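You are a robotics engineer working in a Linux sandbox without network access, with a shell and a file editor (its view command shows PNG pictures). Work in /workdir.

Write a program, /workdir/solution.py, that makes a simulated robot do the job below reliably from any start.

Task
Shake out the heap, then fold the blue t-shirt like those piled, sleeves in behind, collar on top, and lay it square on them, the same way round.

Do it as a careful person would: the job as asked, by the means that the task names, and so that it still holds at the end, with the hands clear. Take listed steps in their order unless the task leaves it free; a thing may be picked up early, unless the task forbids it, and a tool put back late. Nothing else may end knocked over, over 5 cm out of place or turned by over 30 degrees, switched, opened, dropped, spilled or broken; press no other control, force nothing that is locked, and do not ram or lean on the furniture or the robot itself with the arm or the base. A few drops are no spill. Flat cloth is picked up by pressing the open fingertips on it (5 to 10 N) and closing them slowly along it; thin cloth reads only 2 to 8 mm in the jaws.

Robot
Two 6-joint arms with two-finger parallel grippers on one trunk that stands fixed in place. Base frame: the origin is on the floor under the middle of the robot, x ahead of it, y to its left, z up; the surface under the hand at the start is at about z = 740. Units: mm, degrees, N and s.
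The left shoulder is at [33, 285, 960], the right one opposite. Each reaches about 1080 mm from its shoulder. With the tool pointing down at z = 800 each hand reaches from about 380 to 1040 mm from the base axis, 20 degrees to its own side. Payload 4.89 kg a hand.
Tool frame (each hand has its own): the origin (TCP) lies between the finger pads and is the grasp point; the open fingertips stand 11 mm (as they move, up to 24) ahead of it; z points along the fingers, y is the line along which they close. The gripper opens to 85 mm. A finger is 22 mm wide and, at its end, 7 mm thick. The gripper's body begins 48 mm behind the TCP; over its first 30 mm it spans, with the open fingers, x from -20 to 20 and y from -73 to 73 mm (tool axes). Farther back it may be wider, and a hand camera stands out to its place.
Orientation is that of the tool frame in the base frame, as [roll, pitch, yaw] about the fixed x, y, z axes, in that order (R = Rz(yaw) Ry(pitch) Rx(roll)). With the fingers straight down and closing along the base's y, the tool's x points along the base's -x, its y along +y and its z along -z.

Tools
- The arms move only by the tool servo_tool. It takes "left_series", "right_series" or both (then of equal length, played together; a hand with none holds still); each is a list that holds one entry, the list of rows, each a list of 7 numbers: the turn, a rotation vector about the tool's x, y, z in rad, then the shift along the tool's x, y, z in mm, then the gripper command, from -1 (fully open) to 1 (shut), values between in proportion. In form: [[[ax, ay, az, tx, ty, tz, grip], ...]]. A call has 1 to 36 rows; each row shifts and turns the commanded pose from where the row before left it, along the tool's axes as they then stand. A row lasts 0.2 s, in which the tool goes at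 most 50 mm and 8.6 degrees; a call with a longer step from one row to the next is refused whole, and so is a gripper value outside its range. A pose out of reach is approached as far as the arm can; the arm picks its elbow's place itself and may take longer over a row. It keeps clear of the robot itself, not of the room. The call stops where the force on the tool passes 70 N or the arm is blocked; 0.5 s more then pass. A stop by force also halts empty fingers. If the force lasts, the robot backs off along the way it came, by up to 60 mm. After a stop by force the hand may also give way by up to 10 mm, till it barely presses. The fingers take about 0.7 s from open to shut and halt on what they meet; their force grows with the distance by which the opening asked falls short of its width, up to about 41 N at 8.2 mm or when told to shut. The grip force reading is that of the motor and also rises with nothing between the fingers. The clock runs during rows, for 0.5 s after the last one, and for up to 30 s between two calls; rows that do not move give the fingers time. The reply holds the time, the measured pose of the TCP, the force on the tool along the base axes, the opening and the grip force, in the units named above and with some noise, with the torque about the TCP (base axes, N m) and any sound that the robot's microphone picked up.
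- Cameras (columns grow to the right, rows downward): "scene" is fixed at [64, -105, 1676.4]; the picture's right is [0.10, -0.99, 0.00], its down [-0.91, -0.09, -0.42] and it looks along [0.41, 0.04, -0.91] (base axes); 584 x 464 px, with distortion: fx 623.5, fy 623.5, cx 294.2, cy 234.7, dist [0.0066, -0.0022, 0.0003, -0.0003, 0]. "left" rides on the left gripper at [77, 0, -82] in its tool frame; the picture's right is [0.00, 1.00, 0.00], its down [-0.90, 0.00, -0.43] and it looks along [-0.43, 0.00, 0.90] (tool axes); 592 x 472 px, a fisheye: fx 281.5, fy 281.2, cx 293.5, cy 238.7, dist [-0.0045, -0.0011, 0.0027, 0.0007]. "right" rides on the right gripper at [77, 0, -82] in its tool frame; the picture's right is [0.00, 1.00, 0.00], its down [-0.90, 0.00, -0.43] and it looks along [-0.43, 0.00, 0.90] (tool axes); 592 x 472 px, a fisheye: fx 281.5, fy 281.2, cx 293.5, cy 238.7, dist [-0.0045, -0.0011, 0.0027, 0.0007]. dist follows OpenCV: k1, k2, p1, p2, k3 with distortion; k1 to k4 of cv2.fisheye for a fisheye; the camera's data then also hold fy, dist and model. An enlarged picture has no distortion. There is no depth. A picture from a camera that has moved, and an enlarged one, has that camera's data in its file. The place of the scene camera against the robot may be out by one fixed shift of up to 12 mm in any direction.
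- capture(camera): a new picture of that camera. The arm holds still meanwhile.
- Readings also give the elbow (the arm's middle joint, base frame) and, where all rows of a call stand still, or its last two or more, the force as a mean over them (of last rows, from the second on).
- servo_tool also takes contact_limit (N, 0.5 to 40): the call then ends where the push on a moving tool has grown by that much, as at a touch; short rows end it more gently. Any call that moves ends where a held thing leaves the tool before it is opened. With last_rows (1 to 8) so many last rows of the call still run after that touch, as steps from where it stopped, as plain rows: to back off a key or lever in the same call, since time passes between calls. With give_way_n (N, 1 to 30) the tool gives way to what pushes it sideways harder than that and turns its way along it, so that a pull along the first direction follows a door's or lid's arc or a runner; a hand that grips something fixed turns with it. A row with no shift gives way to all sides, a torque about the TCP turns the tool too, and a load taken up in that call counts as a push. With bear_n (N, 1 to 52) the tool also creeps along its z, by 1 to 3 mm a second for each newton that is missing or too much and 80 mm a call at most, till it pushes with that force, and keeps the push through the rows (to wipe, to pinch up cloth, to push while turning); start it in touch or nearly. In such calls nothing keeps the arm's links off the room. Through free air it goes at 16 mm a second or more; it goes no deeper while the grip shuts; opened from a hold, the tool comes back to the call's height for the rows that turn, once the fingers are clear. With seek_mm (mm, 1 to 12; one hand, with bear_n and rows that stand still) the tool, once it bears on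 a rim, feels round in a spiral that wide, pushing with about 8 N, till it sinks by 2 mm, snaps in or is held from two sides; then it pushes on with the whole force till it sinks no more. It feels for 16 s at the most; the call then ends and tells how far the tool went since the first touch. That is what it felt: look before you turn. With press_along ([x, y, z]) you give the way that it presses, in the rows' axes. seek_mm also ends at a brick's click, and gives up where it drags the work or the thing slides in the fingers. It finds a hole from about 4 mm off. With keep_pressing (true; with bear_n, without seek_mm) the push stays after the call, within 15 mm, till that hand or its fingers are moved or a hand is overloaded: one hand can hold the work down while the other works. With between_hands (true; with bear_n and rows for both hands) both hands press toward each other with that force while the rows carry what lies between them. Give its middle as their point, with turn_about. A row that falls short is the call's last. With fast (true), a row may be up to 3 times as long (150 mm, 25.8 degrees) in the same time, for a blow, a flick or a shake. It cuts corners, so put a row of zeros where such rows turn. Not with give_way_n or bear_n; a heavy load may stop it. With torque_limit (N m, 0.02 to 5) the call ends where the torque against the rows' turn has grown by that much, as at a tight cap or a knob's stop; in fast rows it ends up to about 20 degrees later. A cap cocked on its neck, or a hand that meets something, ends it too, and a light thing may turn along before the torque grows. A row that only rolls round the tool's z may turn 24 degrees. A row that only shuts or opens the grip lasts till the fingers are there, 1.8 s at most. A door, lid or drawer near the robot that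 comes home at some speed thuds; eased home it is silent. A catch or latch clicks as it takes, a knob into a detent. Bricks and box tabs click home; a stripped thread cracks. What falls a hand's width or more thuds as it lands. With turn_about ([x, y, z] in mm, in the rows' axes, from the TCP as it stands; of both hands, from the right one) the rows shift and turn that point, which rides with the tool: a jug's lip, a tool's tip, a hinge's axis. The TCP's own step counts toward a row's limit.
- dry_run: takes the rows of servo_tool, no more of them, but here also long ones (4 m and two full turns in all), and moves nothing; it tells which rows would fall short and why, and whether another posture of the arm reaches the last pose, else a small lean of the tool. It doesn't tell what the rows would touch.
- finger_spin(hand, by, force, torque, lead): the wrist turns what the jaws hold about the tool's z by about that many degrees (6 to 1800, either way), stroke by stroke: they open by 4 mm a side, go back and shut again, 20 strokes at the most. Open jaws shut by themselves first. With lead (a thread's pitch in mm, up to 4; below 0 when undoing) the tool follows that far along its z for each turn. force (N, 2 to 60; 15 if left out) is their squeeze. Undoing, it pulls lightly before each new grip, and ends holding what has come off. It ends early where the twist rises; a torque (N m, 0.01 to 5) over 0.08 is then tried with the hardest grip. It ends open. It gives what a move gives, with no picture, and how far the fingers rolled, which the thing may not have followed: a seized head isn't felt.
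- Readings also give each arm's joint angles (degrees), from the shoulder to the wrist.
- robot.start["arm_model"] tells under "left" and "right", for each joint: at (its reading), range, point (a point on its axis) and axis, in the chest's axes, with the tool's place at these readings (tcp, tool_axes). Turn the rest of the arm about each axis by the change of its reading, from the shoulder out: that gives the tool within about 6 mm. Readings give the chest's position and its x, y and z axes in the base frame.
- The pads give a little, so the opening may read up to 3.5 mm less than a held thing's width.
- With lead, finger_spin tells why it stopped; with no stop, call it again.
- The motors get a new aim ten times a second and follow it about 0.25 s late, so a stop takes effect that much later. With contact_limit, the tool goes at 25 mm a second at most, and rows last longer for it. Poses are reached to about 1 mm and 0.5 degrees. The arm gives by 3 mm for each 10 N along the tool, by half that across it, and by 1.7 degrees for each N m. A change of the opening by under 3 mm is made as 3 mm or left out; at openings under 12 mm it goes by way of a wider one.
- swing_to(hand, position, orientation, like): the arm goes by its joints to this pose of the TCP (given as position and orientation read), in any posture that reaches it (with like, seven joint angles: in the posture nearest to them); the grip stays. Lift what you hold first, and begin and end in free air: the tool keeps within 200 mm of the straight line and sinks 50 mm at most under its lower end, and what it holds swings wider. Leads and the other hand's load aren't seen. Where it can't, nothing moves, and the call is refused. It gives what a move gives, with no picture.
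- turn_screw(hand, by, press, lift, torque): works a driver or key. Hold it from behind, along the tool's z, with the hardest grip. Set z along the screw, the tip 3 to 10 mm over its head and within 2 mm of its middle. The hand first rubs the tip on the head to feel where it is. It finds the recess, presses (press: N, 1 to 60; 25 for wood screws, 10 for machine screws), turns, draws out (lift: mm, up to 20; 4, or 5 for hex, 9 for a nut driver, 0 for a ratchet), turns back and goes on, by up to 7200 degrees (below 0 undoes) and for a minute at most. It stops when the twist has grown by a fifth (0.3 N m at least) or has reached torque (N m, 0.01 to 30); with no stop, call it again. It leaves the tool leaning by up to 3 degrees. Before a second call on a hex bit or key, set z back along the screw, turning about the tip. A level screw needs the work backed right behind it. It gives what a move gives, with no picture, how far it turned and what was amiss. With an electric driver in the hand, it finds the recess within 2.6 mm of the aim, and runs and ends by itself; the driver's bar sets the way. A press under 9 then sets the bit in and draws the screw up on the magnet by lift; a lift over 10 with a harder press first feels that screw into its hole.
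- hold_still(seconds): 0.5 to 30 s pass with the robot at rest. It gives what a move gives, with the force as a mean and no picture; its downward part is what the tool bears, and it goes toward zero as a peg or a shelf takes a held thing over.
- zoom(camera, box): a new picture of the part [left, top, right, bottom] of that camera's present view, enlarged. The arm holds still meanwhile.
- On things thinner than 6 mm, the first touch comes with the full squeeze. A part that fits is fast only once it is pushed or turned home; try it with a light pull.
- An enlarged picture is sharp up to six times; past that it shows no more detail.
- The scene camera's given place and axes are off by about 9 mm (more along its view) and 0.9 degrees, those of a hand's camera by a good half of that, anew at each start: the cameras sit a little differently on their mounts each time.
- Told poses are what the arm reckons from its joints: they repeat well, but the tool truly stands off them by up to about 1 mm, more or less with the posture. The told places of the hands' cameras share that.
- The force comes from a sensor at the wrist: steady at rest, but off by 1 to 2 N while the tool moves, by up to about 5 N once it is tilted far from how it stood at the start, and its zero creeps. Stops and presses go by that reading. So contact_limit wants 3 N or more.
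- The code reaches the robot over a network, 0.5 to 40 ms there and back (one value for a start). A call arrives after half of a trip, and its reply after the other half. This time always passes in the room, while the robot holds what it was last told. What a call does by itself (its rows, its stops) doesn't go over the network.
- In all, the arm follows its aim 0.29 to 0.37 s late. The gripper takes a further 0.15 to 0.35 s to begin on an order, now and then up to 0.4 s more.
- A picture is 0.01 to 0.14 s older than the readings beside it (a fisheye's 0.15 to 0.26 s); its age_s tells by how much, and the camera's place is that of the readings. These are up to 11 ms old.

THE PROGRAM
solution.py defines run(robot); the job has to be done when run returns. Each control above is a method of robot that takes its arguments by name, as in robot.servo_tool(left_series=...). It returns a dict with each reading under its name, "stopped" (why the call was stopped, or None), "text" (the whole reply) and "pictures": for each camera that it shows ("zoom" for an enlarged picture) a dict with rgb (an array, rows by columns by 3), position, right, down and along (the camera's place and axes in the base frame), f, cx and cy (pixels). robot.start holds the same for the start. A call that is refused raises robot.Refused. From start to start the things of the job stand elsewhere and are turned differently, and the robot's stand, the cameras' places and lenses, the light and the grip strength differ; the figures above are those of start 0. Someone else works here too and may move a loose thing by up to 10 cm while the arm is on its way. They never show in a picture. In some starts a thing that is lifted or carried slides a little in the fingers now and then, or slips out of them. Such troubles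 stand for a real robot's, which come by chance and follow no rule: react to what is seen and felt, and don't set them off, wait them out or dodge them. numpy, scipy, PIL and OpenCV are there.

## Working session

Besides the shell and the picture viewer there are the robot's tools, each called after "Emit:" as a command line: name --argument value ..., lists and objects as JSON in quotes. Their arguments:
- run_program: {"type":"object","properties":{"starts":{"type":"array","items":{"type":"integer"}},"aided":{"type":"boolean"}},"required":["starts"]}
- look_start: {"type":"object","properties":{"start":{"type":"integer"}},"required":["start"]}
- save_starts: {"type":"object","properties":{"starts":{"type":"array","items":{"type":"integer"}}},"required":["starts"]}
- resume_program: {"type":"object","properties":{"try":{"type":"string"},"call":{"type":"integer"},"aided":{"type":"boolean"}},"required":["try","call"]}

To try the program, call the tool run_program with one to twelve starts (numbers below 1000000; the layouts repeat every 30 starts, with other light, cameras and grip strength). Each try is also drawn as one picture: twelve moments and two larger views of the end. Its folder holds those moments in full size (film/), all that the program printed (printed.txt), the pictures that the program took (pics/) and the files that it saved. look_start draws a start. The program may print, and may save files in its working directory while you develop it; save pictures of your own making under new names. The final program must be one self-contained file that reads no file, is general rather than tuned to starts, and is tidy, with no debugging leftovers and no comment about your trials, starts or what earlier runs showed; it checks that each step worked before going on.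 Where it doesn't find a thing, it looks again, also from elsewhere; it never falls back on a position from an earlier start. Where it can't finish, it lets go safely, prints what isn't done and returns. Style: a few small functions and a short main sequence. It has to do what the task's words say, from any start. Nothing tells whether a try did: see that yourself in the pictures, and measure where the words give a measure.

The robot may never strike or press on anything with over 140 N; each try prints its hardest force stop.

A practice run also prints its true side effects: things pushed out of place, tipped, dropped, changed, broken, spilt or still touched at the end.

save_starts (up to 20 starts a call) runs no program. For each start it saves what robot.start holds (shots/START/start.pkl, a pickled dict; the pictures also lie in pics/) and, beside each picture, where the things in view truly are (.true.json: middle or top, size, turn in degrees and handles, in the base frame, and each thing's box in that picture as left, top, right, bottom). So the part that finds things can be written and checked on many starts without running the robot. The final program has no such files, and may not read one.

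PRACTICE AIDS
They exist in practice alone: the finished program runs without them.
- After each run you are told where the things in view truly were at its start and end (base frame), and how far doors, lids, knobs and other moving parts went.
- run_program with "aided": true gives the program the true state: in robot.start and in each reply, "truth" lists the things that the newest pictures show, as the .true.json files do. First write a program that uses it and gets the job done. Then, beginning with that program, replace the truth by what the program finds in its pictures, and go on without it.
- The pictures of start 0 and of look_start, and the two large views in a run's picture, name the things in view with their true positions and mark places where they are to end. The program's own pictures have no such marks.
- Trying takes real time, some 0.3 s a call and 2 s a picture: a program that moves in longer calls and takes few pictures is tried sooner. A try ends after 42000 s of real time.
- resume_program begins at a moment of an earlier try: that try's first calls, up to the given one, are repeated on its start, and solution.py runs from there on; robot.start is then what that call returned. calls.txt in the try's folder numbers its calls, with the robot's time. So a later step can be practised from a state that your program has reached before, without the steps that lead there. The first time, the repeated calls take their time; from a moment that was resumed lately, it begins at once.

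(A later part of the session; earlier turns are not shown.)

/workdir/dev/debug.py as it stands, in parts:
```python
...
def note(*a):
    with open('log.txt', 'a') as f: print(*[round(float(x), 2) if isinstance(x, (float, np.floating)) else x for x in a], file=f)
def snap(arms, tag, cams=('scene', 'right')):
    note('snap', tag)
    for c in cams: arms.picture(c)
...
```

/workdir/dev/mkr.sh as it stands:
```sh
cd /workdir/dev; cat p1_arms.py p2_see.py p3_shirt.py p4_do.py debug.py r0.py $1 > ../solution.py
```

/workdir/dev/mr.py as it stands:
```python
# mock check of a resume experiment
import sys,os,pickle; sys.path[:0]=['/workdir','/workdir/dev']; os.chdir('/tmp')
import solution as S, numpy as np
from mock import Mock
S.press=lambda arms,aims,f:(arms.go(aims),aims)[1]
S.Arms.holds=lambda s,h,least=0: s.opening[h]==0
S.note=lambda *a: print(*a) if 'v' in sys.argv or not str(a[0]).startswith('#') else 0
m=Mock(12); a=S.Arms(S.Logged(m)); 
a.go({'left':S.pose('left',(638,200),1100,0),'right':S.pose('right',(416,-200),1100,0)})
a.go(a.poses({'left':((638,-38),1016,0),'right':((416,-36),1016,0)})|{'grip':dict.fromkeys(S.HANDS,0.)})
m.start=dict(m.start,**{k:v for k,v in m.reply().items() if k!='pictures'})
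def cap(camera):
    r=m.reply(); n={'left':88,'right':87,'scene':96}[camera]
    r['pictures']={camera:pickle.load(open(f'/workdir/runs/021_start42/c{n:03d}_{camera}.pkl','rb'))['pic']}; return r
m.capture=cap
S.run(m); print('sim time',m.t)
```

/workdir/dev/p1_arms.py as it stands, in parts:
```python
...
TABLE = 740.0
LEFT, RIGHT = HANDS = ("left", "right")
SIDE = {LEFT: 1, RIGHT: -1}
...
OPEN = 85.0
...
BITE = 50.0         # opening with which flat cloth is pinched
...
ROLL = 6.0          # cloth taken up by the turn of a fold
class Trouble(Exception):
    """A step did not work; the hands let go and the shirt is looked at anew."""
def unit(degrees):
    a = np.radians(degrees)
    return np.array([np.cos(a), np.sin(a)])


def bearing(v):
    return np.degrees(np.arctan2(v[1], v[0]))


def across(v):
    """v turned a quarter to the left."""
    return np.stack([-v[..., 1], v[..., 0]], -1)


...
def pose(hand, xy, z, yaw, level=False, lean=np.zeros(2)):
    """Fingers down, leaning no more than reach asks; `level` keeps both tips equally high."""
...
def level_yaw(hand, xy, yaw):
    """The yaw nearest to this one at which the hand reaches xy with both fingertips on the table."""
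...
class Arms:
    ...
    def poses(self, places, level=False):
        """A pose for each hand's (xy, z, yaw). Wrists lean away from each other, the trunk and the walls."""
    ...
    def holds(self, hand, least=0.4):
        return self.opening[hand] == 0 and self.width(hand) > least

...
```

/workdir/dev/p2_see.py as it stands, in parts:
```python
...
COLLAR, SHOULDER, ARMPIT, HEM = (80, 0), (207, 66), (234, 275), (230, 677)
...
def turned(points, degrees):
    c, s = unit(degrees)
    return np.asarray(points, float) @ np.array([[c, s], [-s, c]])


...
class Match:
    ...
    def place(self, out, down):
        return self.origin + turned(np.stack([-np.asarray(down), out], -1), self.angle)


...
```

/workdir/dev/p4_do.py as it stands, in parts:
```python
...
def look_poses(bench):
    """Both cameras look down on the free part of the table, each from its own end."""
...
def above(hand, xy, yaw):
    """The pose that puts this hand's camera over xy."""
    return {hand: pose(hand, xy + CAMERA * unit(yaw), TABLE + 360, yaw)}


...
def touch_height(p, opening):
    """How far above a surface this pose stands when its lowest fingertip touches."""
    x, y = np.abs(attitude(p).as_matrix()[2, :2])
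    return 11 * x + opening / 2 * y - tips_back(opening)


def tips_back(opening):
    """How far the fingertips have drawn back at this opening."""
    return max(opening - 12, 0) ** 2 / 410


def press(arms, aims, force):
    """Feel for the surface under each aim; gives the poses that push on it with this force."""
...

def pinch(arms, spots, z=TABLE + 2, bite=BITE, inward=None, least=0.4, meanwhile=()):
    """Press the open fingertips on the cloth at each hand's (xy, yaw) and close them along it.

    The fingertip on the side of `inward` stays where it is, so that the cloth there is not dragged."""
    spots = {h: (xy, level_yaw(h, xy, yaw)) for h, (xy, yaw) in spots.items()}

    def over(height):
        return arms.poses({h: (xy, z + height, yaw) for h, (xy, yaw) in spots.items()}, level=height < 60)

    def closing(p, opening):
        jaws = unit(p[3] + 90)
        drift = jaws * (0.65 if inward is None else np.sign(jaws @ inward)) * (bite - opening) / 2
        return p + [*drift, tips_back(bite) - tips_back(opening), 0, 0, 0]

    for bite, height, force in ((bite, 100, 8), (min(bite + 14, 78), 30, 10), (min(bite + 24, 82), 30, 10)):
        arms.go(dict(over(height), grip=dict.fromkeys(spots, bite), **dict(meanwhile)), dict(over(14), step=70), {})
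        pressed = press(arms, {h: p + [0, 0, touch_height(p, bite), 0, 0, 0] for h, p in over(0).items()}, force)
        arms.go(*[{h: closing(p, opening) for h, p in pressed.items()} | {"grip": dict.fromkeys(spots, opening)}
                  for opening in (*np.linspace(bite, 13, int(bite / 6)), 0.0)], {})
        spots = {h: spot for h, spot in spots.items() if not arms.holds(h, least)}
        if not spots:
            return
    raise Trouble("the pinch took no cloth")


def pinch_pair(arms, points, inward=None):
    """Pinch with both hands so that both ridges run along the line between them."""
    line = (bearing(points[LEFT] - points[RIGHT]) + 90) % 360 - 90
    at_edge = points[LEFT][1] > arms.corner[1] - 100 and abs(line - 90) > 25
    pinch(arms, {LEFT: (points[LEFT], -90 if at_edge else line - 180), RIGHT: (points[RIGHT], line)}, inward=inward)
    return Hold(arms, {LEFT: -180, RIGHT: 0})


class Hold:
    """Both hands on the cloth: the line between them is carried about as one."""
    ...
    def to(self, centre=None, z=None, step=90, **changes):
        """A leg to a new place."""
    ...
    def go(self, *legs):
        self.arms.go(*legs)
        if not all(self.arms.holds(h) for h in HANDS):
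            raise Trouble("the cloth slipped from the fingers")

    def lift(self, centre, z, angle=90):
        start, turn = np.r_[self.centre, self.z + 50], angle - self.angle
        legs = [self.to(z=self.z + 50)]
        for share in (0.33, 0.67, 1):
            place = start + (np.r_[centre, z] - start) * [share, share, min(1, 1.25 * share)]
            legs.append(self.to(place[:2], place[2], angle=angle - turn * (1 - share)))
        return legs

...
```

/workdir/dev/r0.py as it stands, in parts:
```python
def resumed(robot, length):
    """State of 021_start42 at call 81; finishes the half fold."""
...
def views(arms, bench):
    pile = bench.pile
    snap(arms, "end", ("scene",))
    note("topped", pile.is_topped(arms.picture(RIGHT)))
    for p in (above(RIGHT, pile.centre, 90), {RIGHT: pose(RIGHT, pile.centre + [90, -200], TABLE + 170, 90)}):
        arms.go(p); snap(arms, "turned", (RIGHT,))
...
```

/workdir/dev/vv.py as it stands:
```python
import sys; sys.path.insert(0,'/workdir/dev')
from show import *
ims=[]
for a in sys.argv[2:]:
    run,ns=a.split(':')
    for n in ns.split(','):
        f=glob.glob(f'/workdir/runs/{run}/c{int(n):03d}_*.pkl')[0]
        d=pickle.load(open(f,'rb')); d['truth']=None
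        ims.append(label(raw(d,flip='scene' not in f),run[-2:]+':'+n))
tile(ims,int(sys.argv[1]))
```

View /workdir/out/m.png

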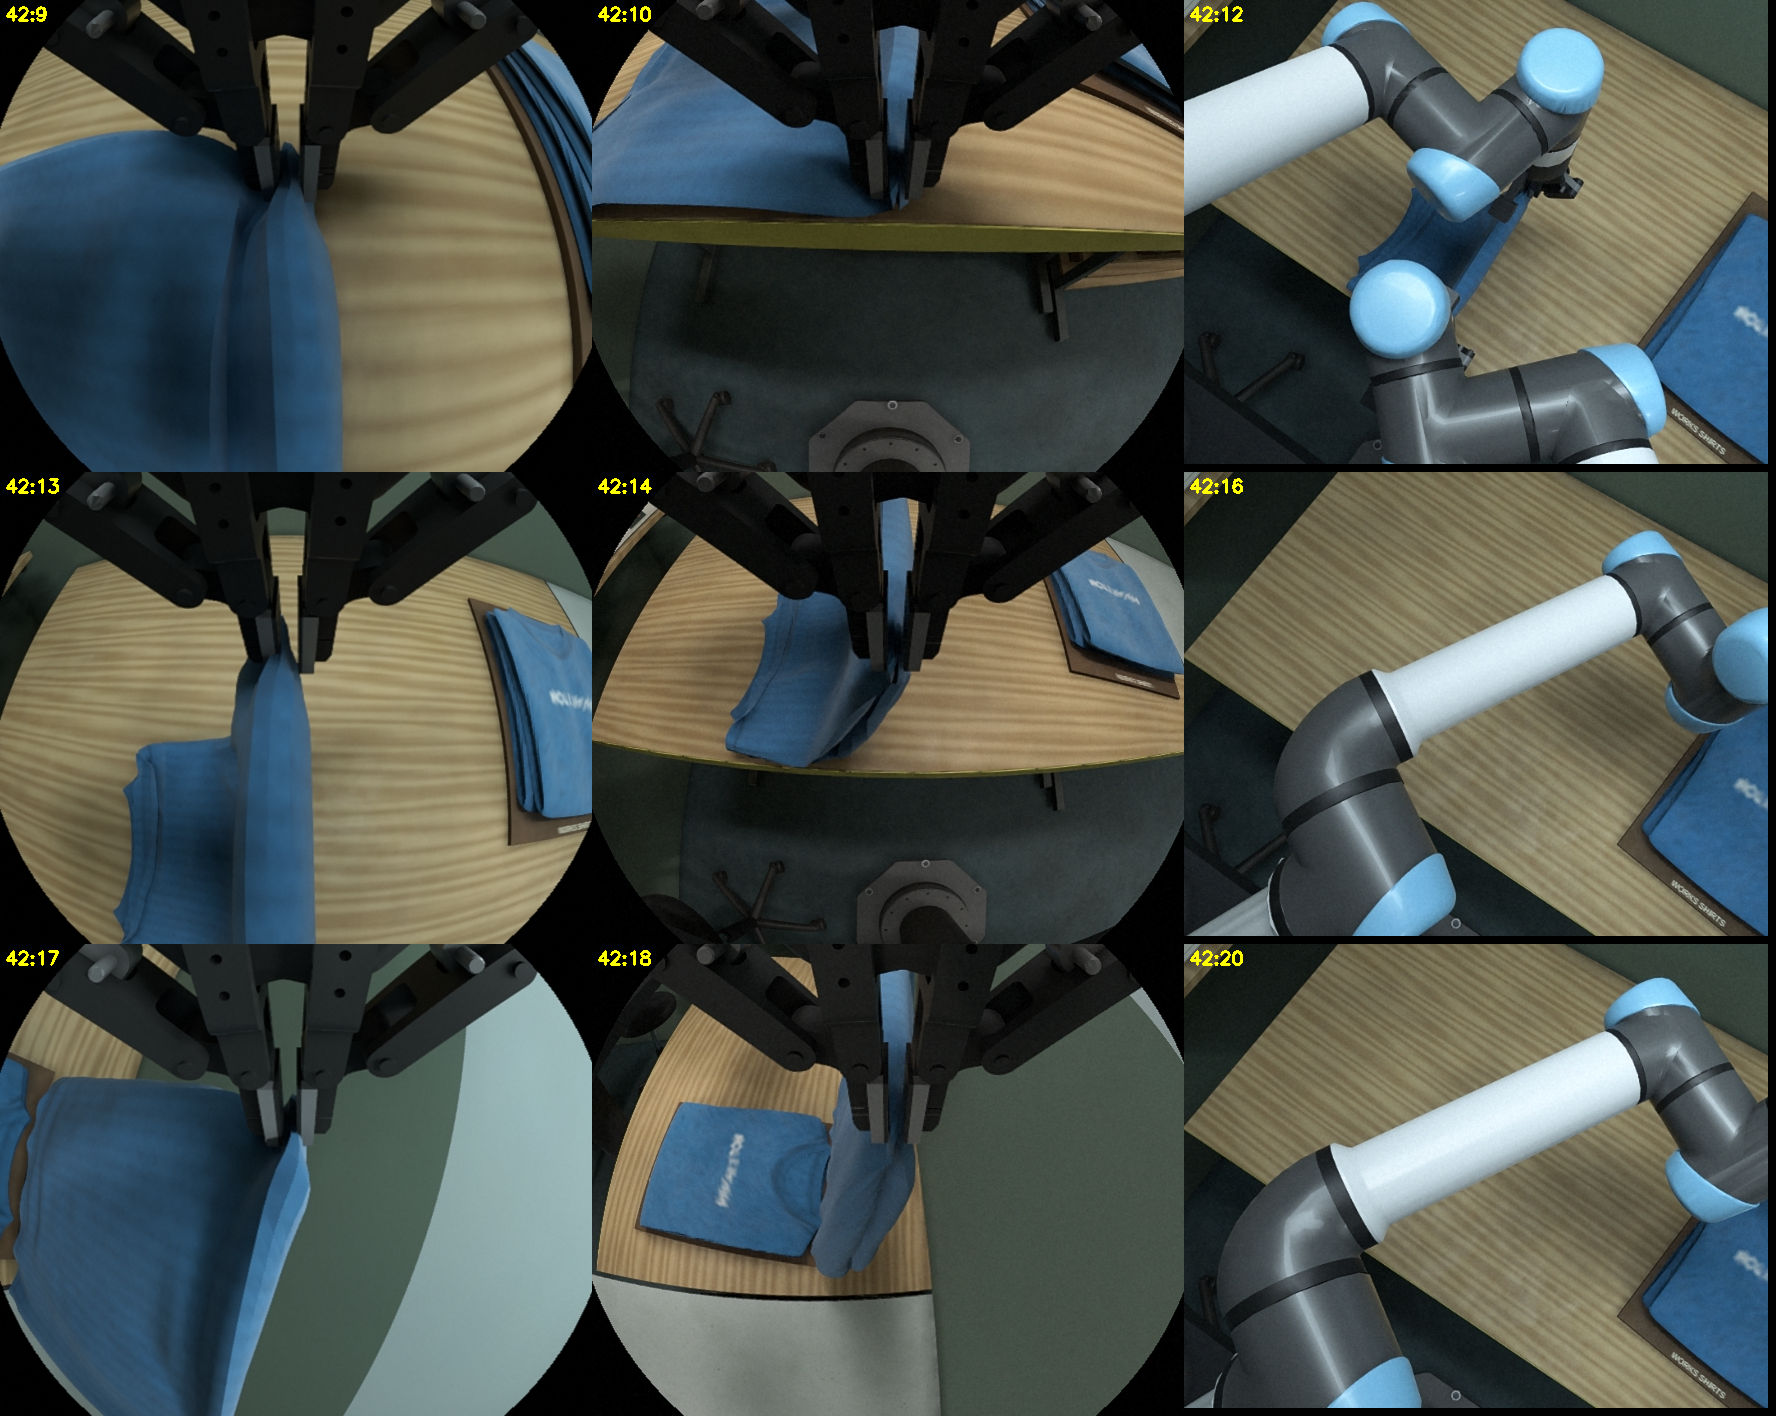

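View /workdir/runs/022_start42/film.png

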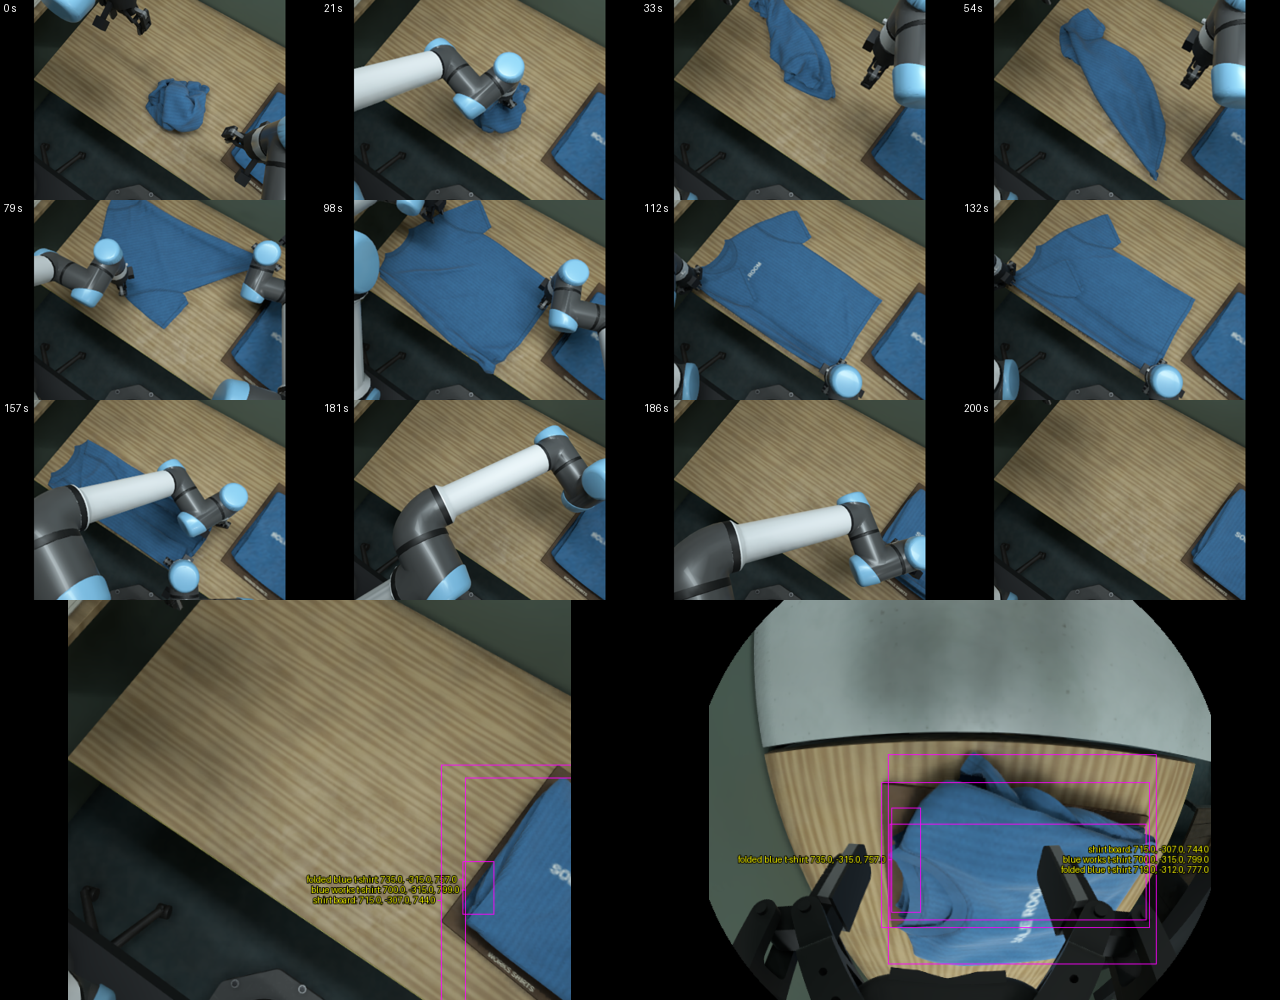

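```bash
cd /workdir; python dev/vv.py 3 022_start42:21,22,25,26,29,30,33,35,37
```

```text
(no output)
```

View /workdir/out/m.png

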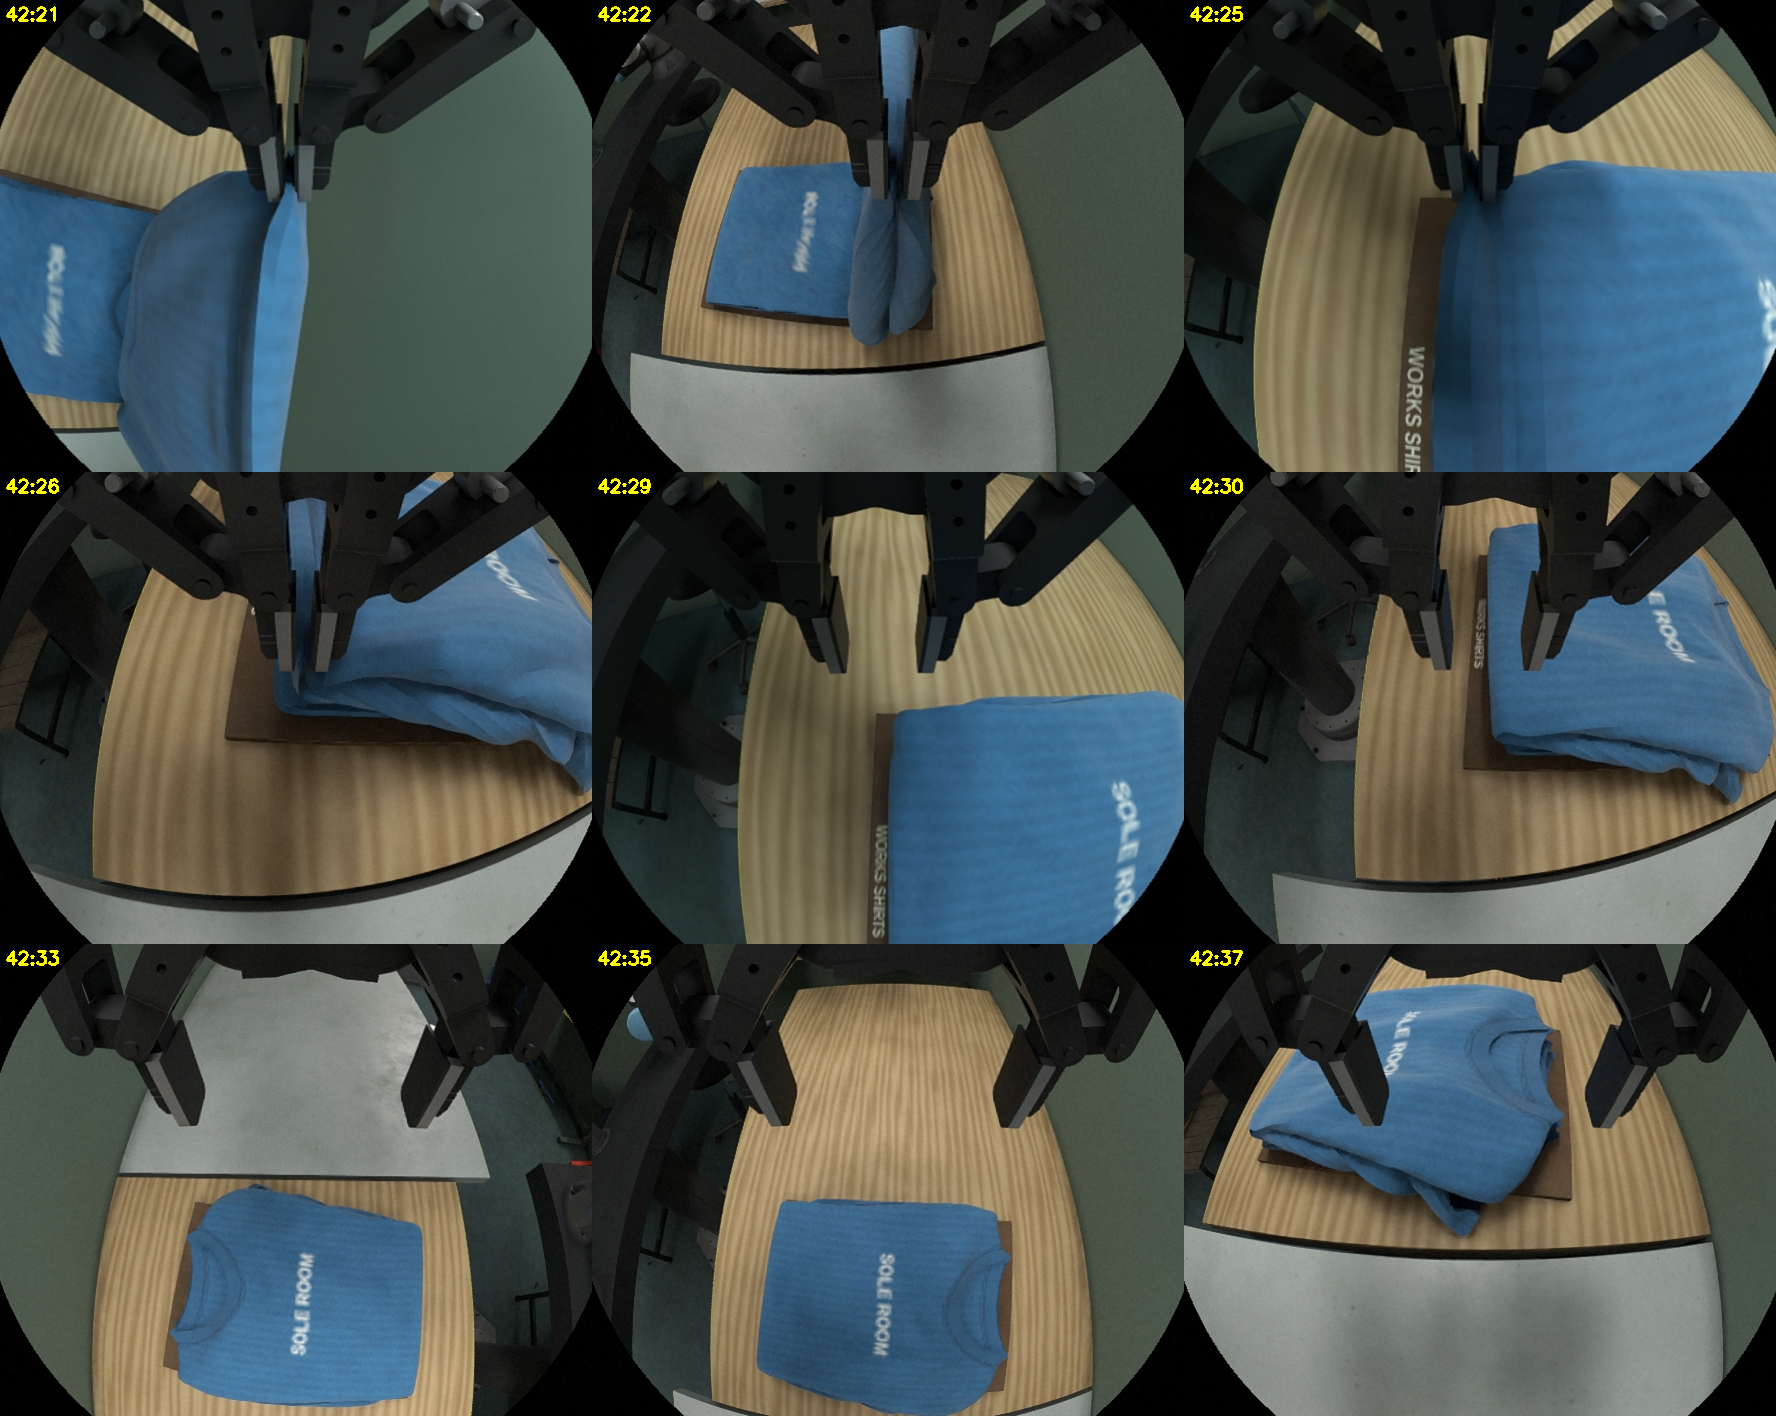

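```bash
cd /workdir; python - <<'E'
import re
s=open('dev/p4_do.py').read()
old=s[s.index("def pinch(arms"):s.index("def pinch_pair")]
new='''def pinch(arms, spots, z=TABLE + 2, bite=BITE, inward=None, ledge=0.0, meanwhile=()):
    """Press the open fingertips on the cloth at each hand's (xy, yaw) and close them along it.

    The fingertip on the side of `inward` stays where it is, so that the cloth there is not dragged;
    the other one runs `ledge` lower, so that it takes up the edge of the lowest layer too."""
    spots = {h: (xy, level_yaw(h, xy, yaw)) for h, (xy, yaw) in spots.items()}

    def over(height):
        return arms.poses({h: (xy, z + height, yaw) for h, (xy, yaw) in spots.items()}, level=height < 60)

    def closing(p, opening):
        jaws = unit(p[3] + 90)
        jaws *= 0.65 if inward is None else np.sign(jaws @ inward)
        heel = ledge / (max(opening, 16) + 7)
        return np.r_[jaws * (bite - opening) / 2, -tips_back(opening) - heel * opening / 2, 0, jaws * np.degrees(heel)]

    for bite, height, force in ((bite, 100, 8), (min(bite + 14, 78), 30, 10), (min(bite + 24, 82), 30, 10)):
        arms.go(dict(over(height), grip=dict.fromkeys(spots, bite), **dict(meanwhile)), dict(over(14), step=70), {})
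        aims = {h: p + closing(p, bite) + [0, 0, touch_height(p, 0), 0, 0, 0] for h, p in over(0).items()}
        pressed = {h: p - closing(p, bite) for h, p in press(arms, aims, force).items()}
        arms.go(*[{h: p + closing(p, opening) for h, p in pressed.items()} | {"grip": dict.fromkeys(spots, opening)}
                  for opening in (*np.linspace(bite, 13, int(bite / 6)), 0.0)], {})
        spots = {h: spot for h, spot in spots.items() if not arms.holds(h)}
        if not spots:
            return
    raise Trouble("the pinch took no cloth")


'''
open('dev/p4_do.py','w').write(s.replace(old,new))
E
cat > dev/r2.py <<'E'


def lay_on_pile(arms, bench, packet):
    """Lift the face-down packet by its collar end, all layers together, and lay it face up on the pile."""
    pile, hem = bench.pile, 2 * packet.length + ROLL - HEM[1]
    inner, side = np.clip(hem + 32, 60, 80), packet.widths[0] / 2 - 24
    bite = inner - 6
    points = {h: packet.place(-SIDE[h] * side, inner - bite / 2) for h in HANDS}
    note("pile", pile.centre, pile.angle, pile.length, pile.width, "pins", points, "hem", hem, "bite", bite)  #DBG
    arms.go({LEFT: pose(LEFT, points[LEFT] + [40, 40], TABLE + 250, -20)})
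    pinch(arms, {h: (p, bearing(packet.up) - 90) for h, p in points.items()}, TABLE + 6.5, bite, -packet.up, 6.5)
    snap(arms, "pinched", HANDS)  #DBG
    hold, up = Hold(arms), unit(pile.angle)
    down, leftward = turned(packet.collar - hold.centre, -bearing(packet.up))
    angle = pile.angle + 90 - np.degrees(np.arcsin(unit(hold.angle) @ packet.up))
    fold, hang = pile.centre - up * (packet.length / 2 + 4) + across(up) * leftward, packet.length - down
    end, z = fold + up * hang, pile.top + hang + 40
    hold.go(hold.to(z=hold.z + 40, step=40, span=hold.span + 4), hold.to(hold.centre - packet.up * 90, TABLE + 160, step=70))
    snap(arms, "lifting", ("scene", "left", "right"))  #DBG
    hold.go(hold.to(hold.centre - packet.up * 80, z - 60, step=70), *hold.lift(fold, z, angle)[1:], hold.to(), hold.to(), hold.to())
    snap(arms, "over pile", ("scene", "left", "right"))  #DBG
    hold.go(hold.to(z=z - 45, step=25), hold.to(end - up * 45, pile.top + 70, step=45),
            hold.to(end, pile.top + 22, step=20))
    snap(arms, "landed", ("scene", "left", "right"))  #DBG
    arms.go({"grip": dict.fromkeys(HANDS, 30.0)}); snap(arms, "opened", HANDS)  #DBG
    start = dict(arms.pose)
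    for sweep in (30, 65):
        ends = arms.poses({h: (p[:2] + sweep * up, pile.top + 14, p[3]) for h, p in start.items()})
        arms.go(dict({h: p + [0, 0, touch_height(p, 30), 0, 0, 0] for h, p in ends.items()}, step=20))
        snap(arms, f"swept {sweep}", HANDS)  #DBG
    arms.go(arms.poses({h: (p[:2] - up * 15, pile.top + 110, p[3]) for h, p in arms.pose.items()}))
    snap(arms, "risen", ("scene", "left", "right"))  #DBG
    arms.go(hold.to(end - up * 60, pile.top + 220) | {"grip": dict.fromkeys(HANDS, OPEN)},
            {LEFT: look_poses(bench)[LEFT]}, above(RIGHT, pile.centre, -90))


def run(robot):
    arms, bench, packet = resumed(robot, 357)
    try:
        lay_on_pile(arms, bench, packet)
    except Trouble as why:
        note("TROUBLE", why); snap(arms, "trouble", ("scene", "left", "right")); return
    views(arms, bench)
E
sh dev/mkr.sh r2.py; python dev/mr.py v 2>&1 | cut -c1-200 | grep -v "cap "
```

```text
#1 rows 2 t=0.9 (+0.9) real 0 |l [ 638  200 1124] F[0 0 0] w85.0 |r [ 416 -200 1124] F[0 0 0] w85.0 
#2 rows 3 t=2.0 (+1.1) real 0 |l [ 639  -38 1040] F[0 0 0] w4.0 |r [ 415  -36 1040] F[0 0 0] w4.0 
#1 rows 10 t=4.5 (+2.5) real 0 |l [641 246 782] F[0 0 0] w4.0 |r [417 248 782] F[0 0 0] w4.0 
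#2 rows 8 t=6.6 (+2.1) real 0 |l [642 282 857] F[0 0 0] w30.0 |r [422  57 964] F[0 0 0] w30.0 
#3 rows 12 t=9.5 (+2.9) real 0 |l [ 529   72 1124] F[0 0 0] w30.0 |r [ 717 -389 1124] F[0 0 0] w30.0 
strip [531.2 326.3] 90.20526793128194 len 350.2811215217537 w [271.  289.6] bulge 2.777070315831196 skew 0.7620642694629046 letters 0
pile [ 716.  -312.3] -5.949653184079125 358.0439904833817 281.4965387262544 pins {'left': array([642.8, 292.9]), 'right': array([419.8, 292.1])} hem 29.56224304350735 bite 55.56224304350735
#6 rows 4 t=10.8 (+1.3) real 0 |l [ 683  333 1014] F[0 0 0] w30.0 
#7 rows 12 t=13.7 (+2.9) real 0 |l [644 293 784] F[0 0 0] w55.6 |r [419 292 784] F[0 0 0] w55.6 
#8 rows 1 t=14.4 (+0.7) real 0 |l [644 295 763] F[0 0 0] w55.6 |r [419 295 763] F[0 0 0] w55.6 
#9 rows 11 t=17.1 (+2.7) real 0 |l [644 272 770] F[0 0 0] w4.0 |r [419 271 770] F[0 0 0] w4.0 
snap pinched
#12 rows 3 t=18.2 (+1.1) real 0 |l [646 175 924] F[0 0 0] w4.0 |r [417 174 924] F[0 0 0] w4.0 
snap lifting
#16 rows 13 t=21.3 (+3.1) real 0 |l [ 550 -180 1138] F[0 0 0] w4.0 |r [ 526 -407 1138] F[0 0 0] w4.0 
snap over pile
#20 rows 14 t=24.6 (+3.3) real 0 |l [ 827 -205  828] F[0 0 0] w4.0 |r [ 813 -437  831] F[0 0 0] w4.0 
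snap landed
#24 rows 1 t=25.3 (+0.7) real 0 |l [ 827 -205  828] F[0 0 0] w30.0 |r [ 813 -437  831] F[0 0 0] w30.0 
snap opened
#27 rows 2 t=26.2 (+0.9) real 0 |l [ 855 -207  828] F[0 0 0] w30.0 |r [ 843 -440  822] F[0 0 0] w30.0 
snap swept 30
#30 rows 2 t=27.1 (+0.9) real 0 |l [ 886 -209  828] F[0 0 0] w30.0 |r [ 878 -443  822] F[0 0 0] w30.0 
snap swept 65
#33 rows 1 t=27.8 (+0.7) real 0 |l [ 873 -208  913] F[0 0 0] w30.0 |r [ 863 -442  919] F[0 0 0] w30.0 
snap risen
#37 rows 22 t=32.7 (+4.9) real 0 |l [ 693  456 1104] F[0 0 0] w85.0 |r [ 716 -389 1124] F[0 0 0] w85.0 
snap end
topped over 0.0 print 796 771 [-6.6  0.1] [-6.3 -0.8]
slope -0.004226206036210479
topped True
#40 rows 10 t=35.2 (+2.5) real 0 |r [ 716 -235 1124] F[0 0 0] w85.0 
snap turned
#42 rows 4 t=36.5 (+1.3) real 0 |r [ 806 -512  934] F[0 0 0] w85.0 
snap turned
sim time 36.49999999999998
```

Emit:
resume_program --try "021_start42" --call 81 --aided true

```text
start 42: the program ran to its end; ended at 205 s after 43 calls; force stops 0; side effects: none; picture: runs/023_start42/film.png
truly, at the start (base frame, mm): blue works t-shirt middle [628.0, 112.0, 786.0], its own corners (two of the hem, then the upper outer ends) [[734.0, 109.0, 742.0], [698.0, 114.0, 741.0], [703.0, 185.0, 770.0], [707.0, 171.0, 744.0]], the middle of its top edge [565.0, 110.0, 819.0], 13% lying open; folded blue t-shirt middle [719.0, -312.0, 777.0], turned -96.0 degrees; folded blue t-shirt middle [735.0, -315.0, 757.0], turned -98.0 degrees; shirt board middle [715.0, -307.0, 744.0], turned -97.0 degrees
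truly, at the end (base frame, mm): blue works t-shirt middle [707.0, -310.0, 802.0], its own corners (two of the hem, then the upper outer ends) [[869.0, -288.0, 797.0], [843.0, -368.0, 798.0], [741.0, -239.0, 801.0], [725.0, -385.0, 797.0]], the middle of its top edge [867.0, -322.0, 797.0], 25% lying open; folded blue t-shirt middle [719.0, -312.0, 777.0], turned -96.0 degrees; folded blue t-shirt middle [735.0, -315.0, 757.0], turned -98.0 degrees; shirt board middle [715.0, -308.0, 744.0], turned -97.0 degrees
```

```bash
cd /workdir; cut -c1-200 runs/023_start42/log.txt; python dev/vv.py 3 023_start42:10,11,14,15,18,19,22,23,25
```

```text
#1 rows 10 t=162.4 (+2.6) real 112 |l [641 246 784] F[-0.9 -0.7  2. ] w4.0 |r [417 248 784] F[1.1 0.4 0.6] w6.0 
#2 rows 8 t=166.2 (+3.8) real 105 |l [641 283 856] F[-0.3 -0.1 -0.4] w30.0 |r [423  58 962] F[-0.4  0.4 -0.8] w30.0 
#3 rows 12 t=170.0 (+3.8) real 10 |l [ 529   72 1124] F[ 0.  -0.4  0.2] w30.0 |r [ 718 -390 1126] F[-0.3  1.  -0.2] w30.0 
#4 cap right [[571, 291, 744], [484, 282, 745], [614, 191, 748], [454, 184, 752]] [532.0, 309.0, 742.0] 0.27
#5 cap left
strip [530.6 326.3] 90.2 len 350.72 w [269.7 290.6] bulge 4.33 skew 2.1 letters 0
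pile [ 716.  -312.1] -5.91 358.11 281.64 pins {'left': array([641.6, 292.5]), 'right': array([419.9, 291.7])} hem 30.43 bite 56.43
#6 rows 4 t=172.6 (+2.6) real 5 |l [ 681  330 1015] F[ 0.1 -0.2  0.2] w30.0 
#7 rows 12 t=176.4 (+3.8) real 31 |l [643 293 784] F[-0.1  0.  -0.1] w56.0 |r [421 292 783] F[-0.2  0.9  0.1] w57.2 
#8 rows 3 t=177.7 (+1.3) real 45 |l [643 296 764] F[-1.4 -0.6  6.6] w56.8 |r [419 294 764] F[0.9 0.7 6. ] w57.6 
press left 737.5 6.7 right 737.5 5.9
#9 rows 11 t=181.1 (+3.4) real 212 |l [644 272 769] F[-1.1  3.6 10.4] w7.2 |r [418 272 770] F[2.5 4.1 9.2] w7.6 
snap pinched
#10 cap left
#11 cap right [[574, 278, 769], [481, 270, 765], [613, 192, 749], [455, 186, 752]] [533.0, 287.0, 754.0] 0.24
#12 rows 3 t=182.3 (+1.2) real 77 |l [644 172 918] F[-1.3 -0.3 -0.6] w6.0 |r [418 171 918] F[ 1.8  0.7 -1.4] w7.2 
snap lifting
#13 cap scene
#14 cap left
#15 cap right [[574, 175, 917], [481, 170, 906], [614, 160, 807], [453, 152, 805]] [533.0, 187.0, 908.0] 0.17
#16 rows 12 t=185.6 (+3.3) real 328 |l [ 549 -180 1138] F[-0.1 -1.4 -0.5] w6.0 |r [ 526 -406 1140] F[-0.3  1.9 -1.2] w7.2 
snap over pile
#17 cap scene
#18 cap left
#19 cap right [[535, -249, 1134], [534, -343, 1125], [527, -215, 1009], [534, -368, 1009]] [524.0, -289.0, 1129.0] 0.06
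#20 rows 14 t=189.0 (+3.4) real 534 |l [ 826 -203  830] F[-1.5 -2.1  1.8] w6.0 |r [ 812 -435  831] F[-1.6  1.8  0.5] w7.2 
snap landed
#21 cap scene
#22 cap left
#23 cap right [[814, -274, 830], [819, -371, 818], [739, -238, 800], [723, -384, 796]] [807.0, -317.0, 821.0] 0.22
#24 rows 1 t=190.5 (+1.5) real 84 |l [ 827 -203  829] F[ 0.4 -0.6  0.6] w30.0 |r [ 812 -435  830] F[-0.2  1.5 -0.6] w30.4 
snap opened
#25 cap left
#26 cap right [[825, -280, 822], [826, -367, 811], [738, -238, 800], [722, -384, 798]] [810.0, -314.0, 822.0] 0.23
#27 rows 2 t=191.8 (+1.3) real 63 |l [ 854 -207  829] F[-1.1 -0.5  1.6] w30.0 |r [ 842 -438  823] F[-0.5  1.1  0.5] w30.4 
snap swept 30
#28 cap left
#29 cap right [[869, -287, 802], [841, -368, 798], [741, -239, 801], [723, -384, 797]] [858.0, -321.0, 810.0] 0.25
#30 rows 2 t=193.7 (+1.9) real 105 |l [ 885 -209  826] F[ 0.1 -1.6  0. ] w30.0 |r [ 878 -444  822] F[ 0.   0.9 -0.8] w30.4 
snap swept 65
#31 cap left
#32 cap right [[869, -288, 797], [844, -368, 800], [742, -239, 801], [726, -386, 796]] [867.0, -322.0, 798.0] 0.25
#33 rows 1 t=194.5 (+0.8) real 39 |l [ 872 -208  912] F[ 1.7 -1.3 -0.6] w30.0 |r [ 862 -441  917] F[ 0.8  1.  -1.8] w30.4 
snap risen
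#34 cap scene
#35 cap left
#36 cap right [[869, -288, 797], [843, -368, 798], [741, -239, 801], [725, -385, 797]] [867.0, -322.0, 797.0] 0.25
#37 rows 22 t=199.6 (+5.1) real 35 |l [ 695  457 1104] F[-0.2 -0.1 -0.1] w85.2 |r [ 716 -388 1126] F[-0.4  1.1 -0.8] w85.2 
snap end
#38 cap scene
#39 cap right [[869, -288, 797], [843, -368, 798], [741, -239, 801], [725, -385, 797]] [867.0, -322.0, 797.0] 0.25
topped over 0.0 print 799 731 [-6.6 -0. ] [-14.8  -5. ]
slope -0.01
topped True
#40 rows 10 t=202.3 (+2.7) real 10 |r [ 716 -234 1125] F[0.3 0.8 0. ] w85.2 
snap turned
#41 cap right [[869, -288, 797], [843, -368, 798], [741, -239, 801], [725, -385, 797]] [867.0, -322.0, 797.0] 0.25
#42 rows 4 t=204.6 (+2.3) real 8 |r [ 805 -510  934] F[-0.2  0.8 -1.2] w85.2 
snap turned
#43 cap right [[869, -288, 797], [843, -368, 798], [741, -239, 801], [725, -385, 797]] [867.0, -322.0, 797.0] 0.25
```

View /workdir/out/m.png

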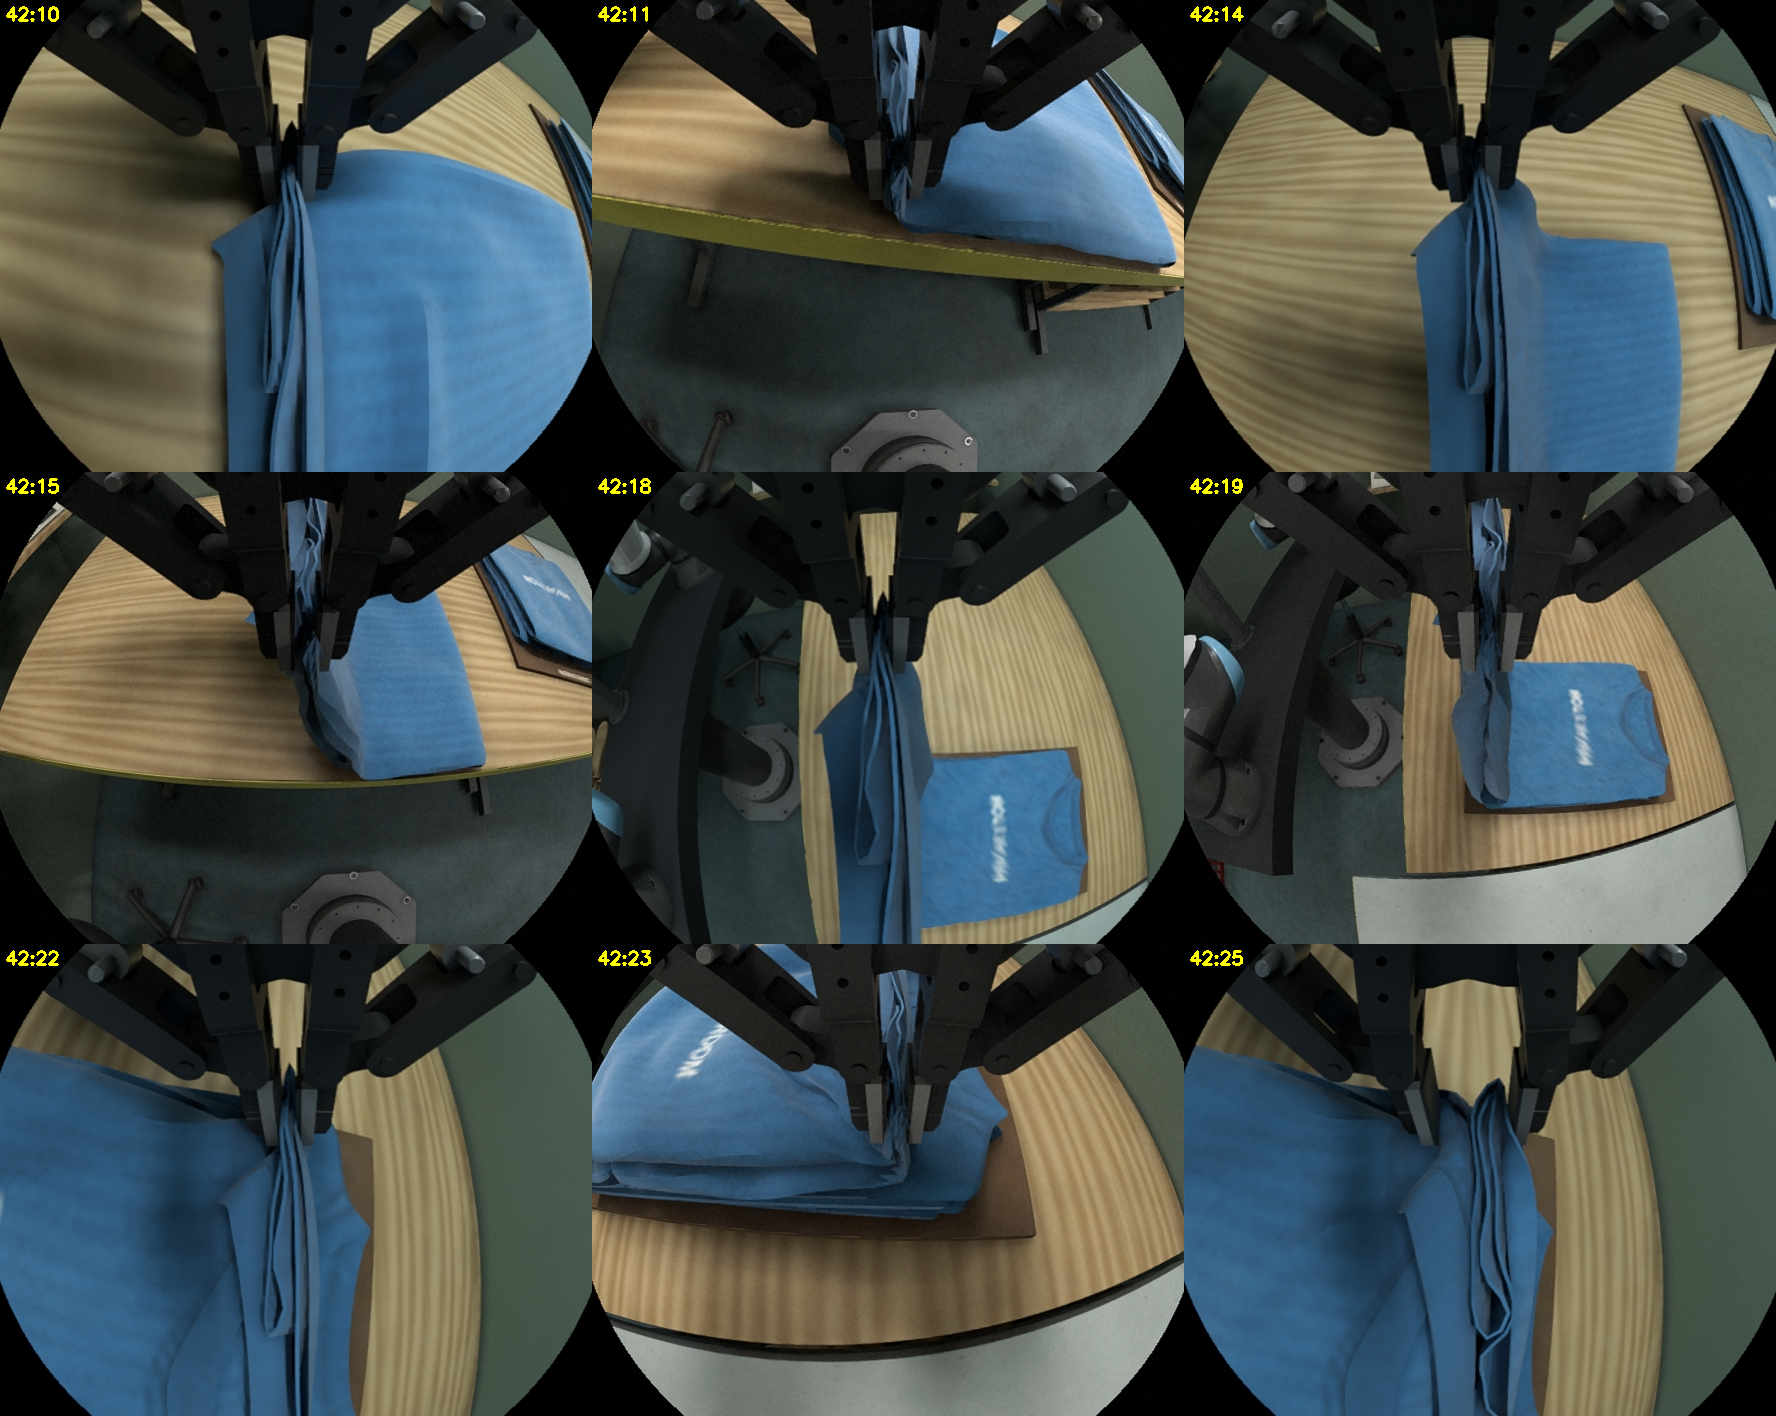

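```bash
cd /workdir; python dev/vv.py 3 023_start42:26,28,29,31,32,35,39,41,43; cp out/m.png out/m1.png; cat dev/fv.py
```

```text
# final view: packet in the pile's true frame.  fv.py run:n ...
import sys; sys.path.insert(0,'/workdir/dev')
from show import *
from lay import LAY
L={v[0]:v for v in LAY.values()}
def final(run,n,z=795,res=1.,pile=None):
    d=pickle.load(open(glob.glob(f'/workdir/runs/{run}/c{int(n):03d}_*.pkl')[0],'rb'))
    _,_,px,py,ang=L[int(run.split('start')[1])%30]
    if pile: px,py,ang=pile
    a=np.radians(ang); up=np.array([np.cos(a),np.sin(a)]); lf=np.array([-up[1],up[0]])
    U,V=np.meshgrid(np.arange(230,-230,-res),np.arange(200,-200,-res),indexing='ij')
    P=np.dstack([px+U*up[0]+V*lf[0],py+U*up[1]+V*lf[1],0*U+z])
    u,v,_=project(d['pic'],P)
    im=cv2.remap(d['pic']['rgb'][:,:,::-1].copy(),u.astype('f4'),v.astype('f4'),cv2.INTER_CUBIC)
    f=lambda a,b:(int((200-b)/res),int((230-a)/res))
    cv2.rectangle(im,f(186,143),f(-186,-143),(0,255,255),1)
    fn=lambda p:f((p[:2]-[px,py])@up,(p[:2]-[px,py])@lf)
    return label(marks(im,d,fn),run+':'+str(n))
if __name__=='__main__':
    tile([final(*a.split(':')[:2],*map(float,a.split(':')[2:])) for a in sys.argv[1:]],min(4,len(sys.argv)-1))
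```

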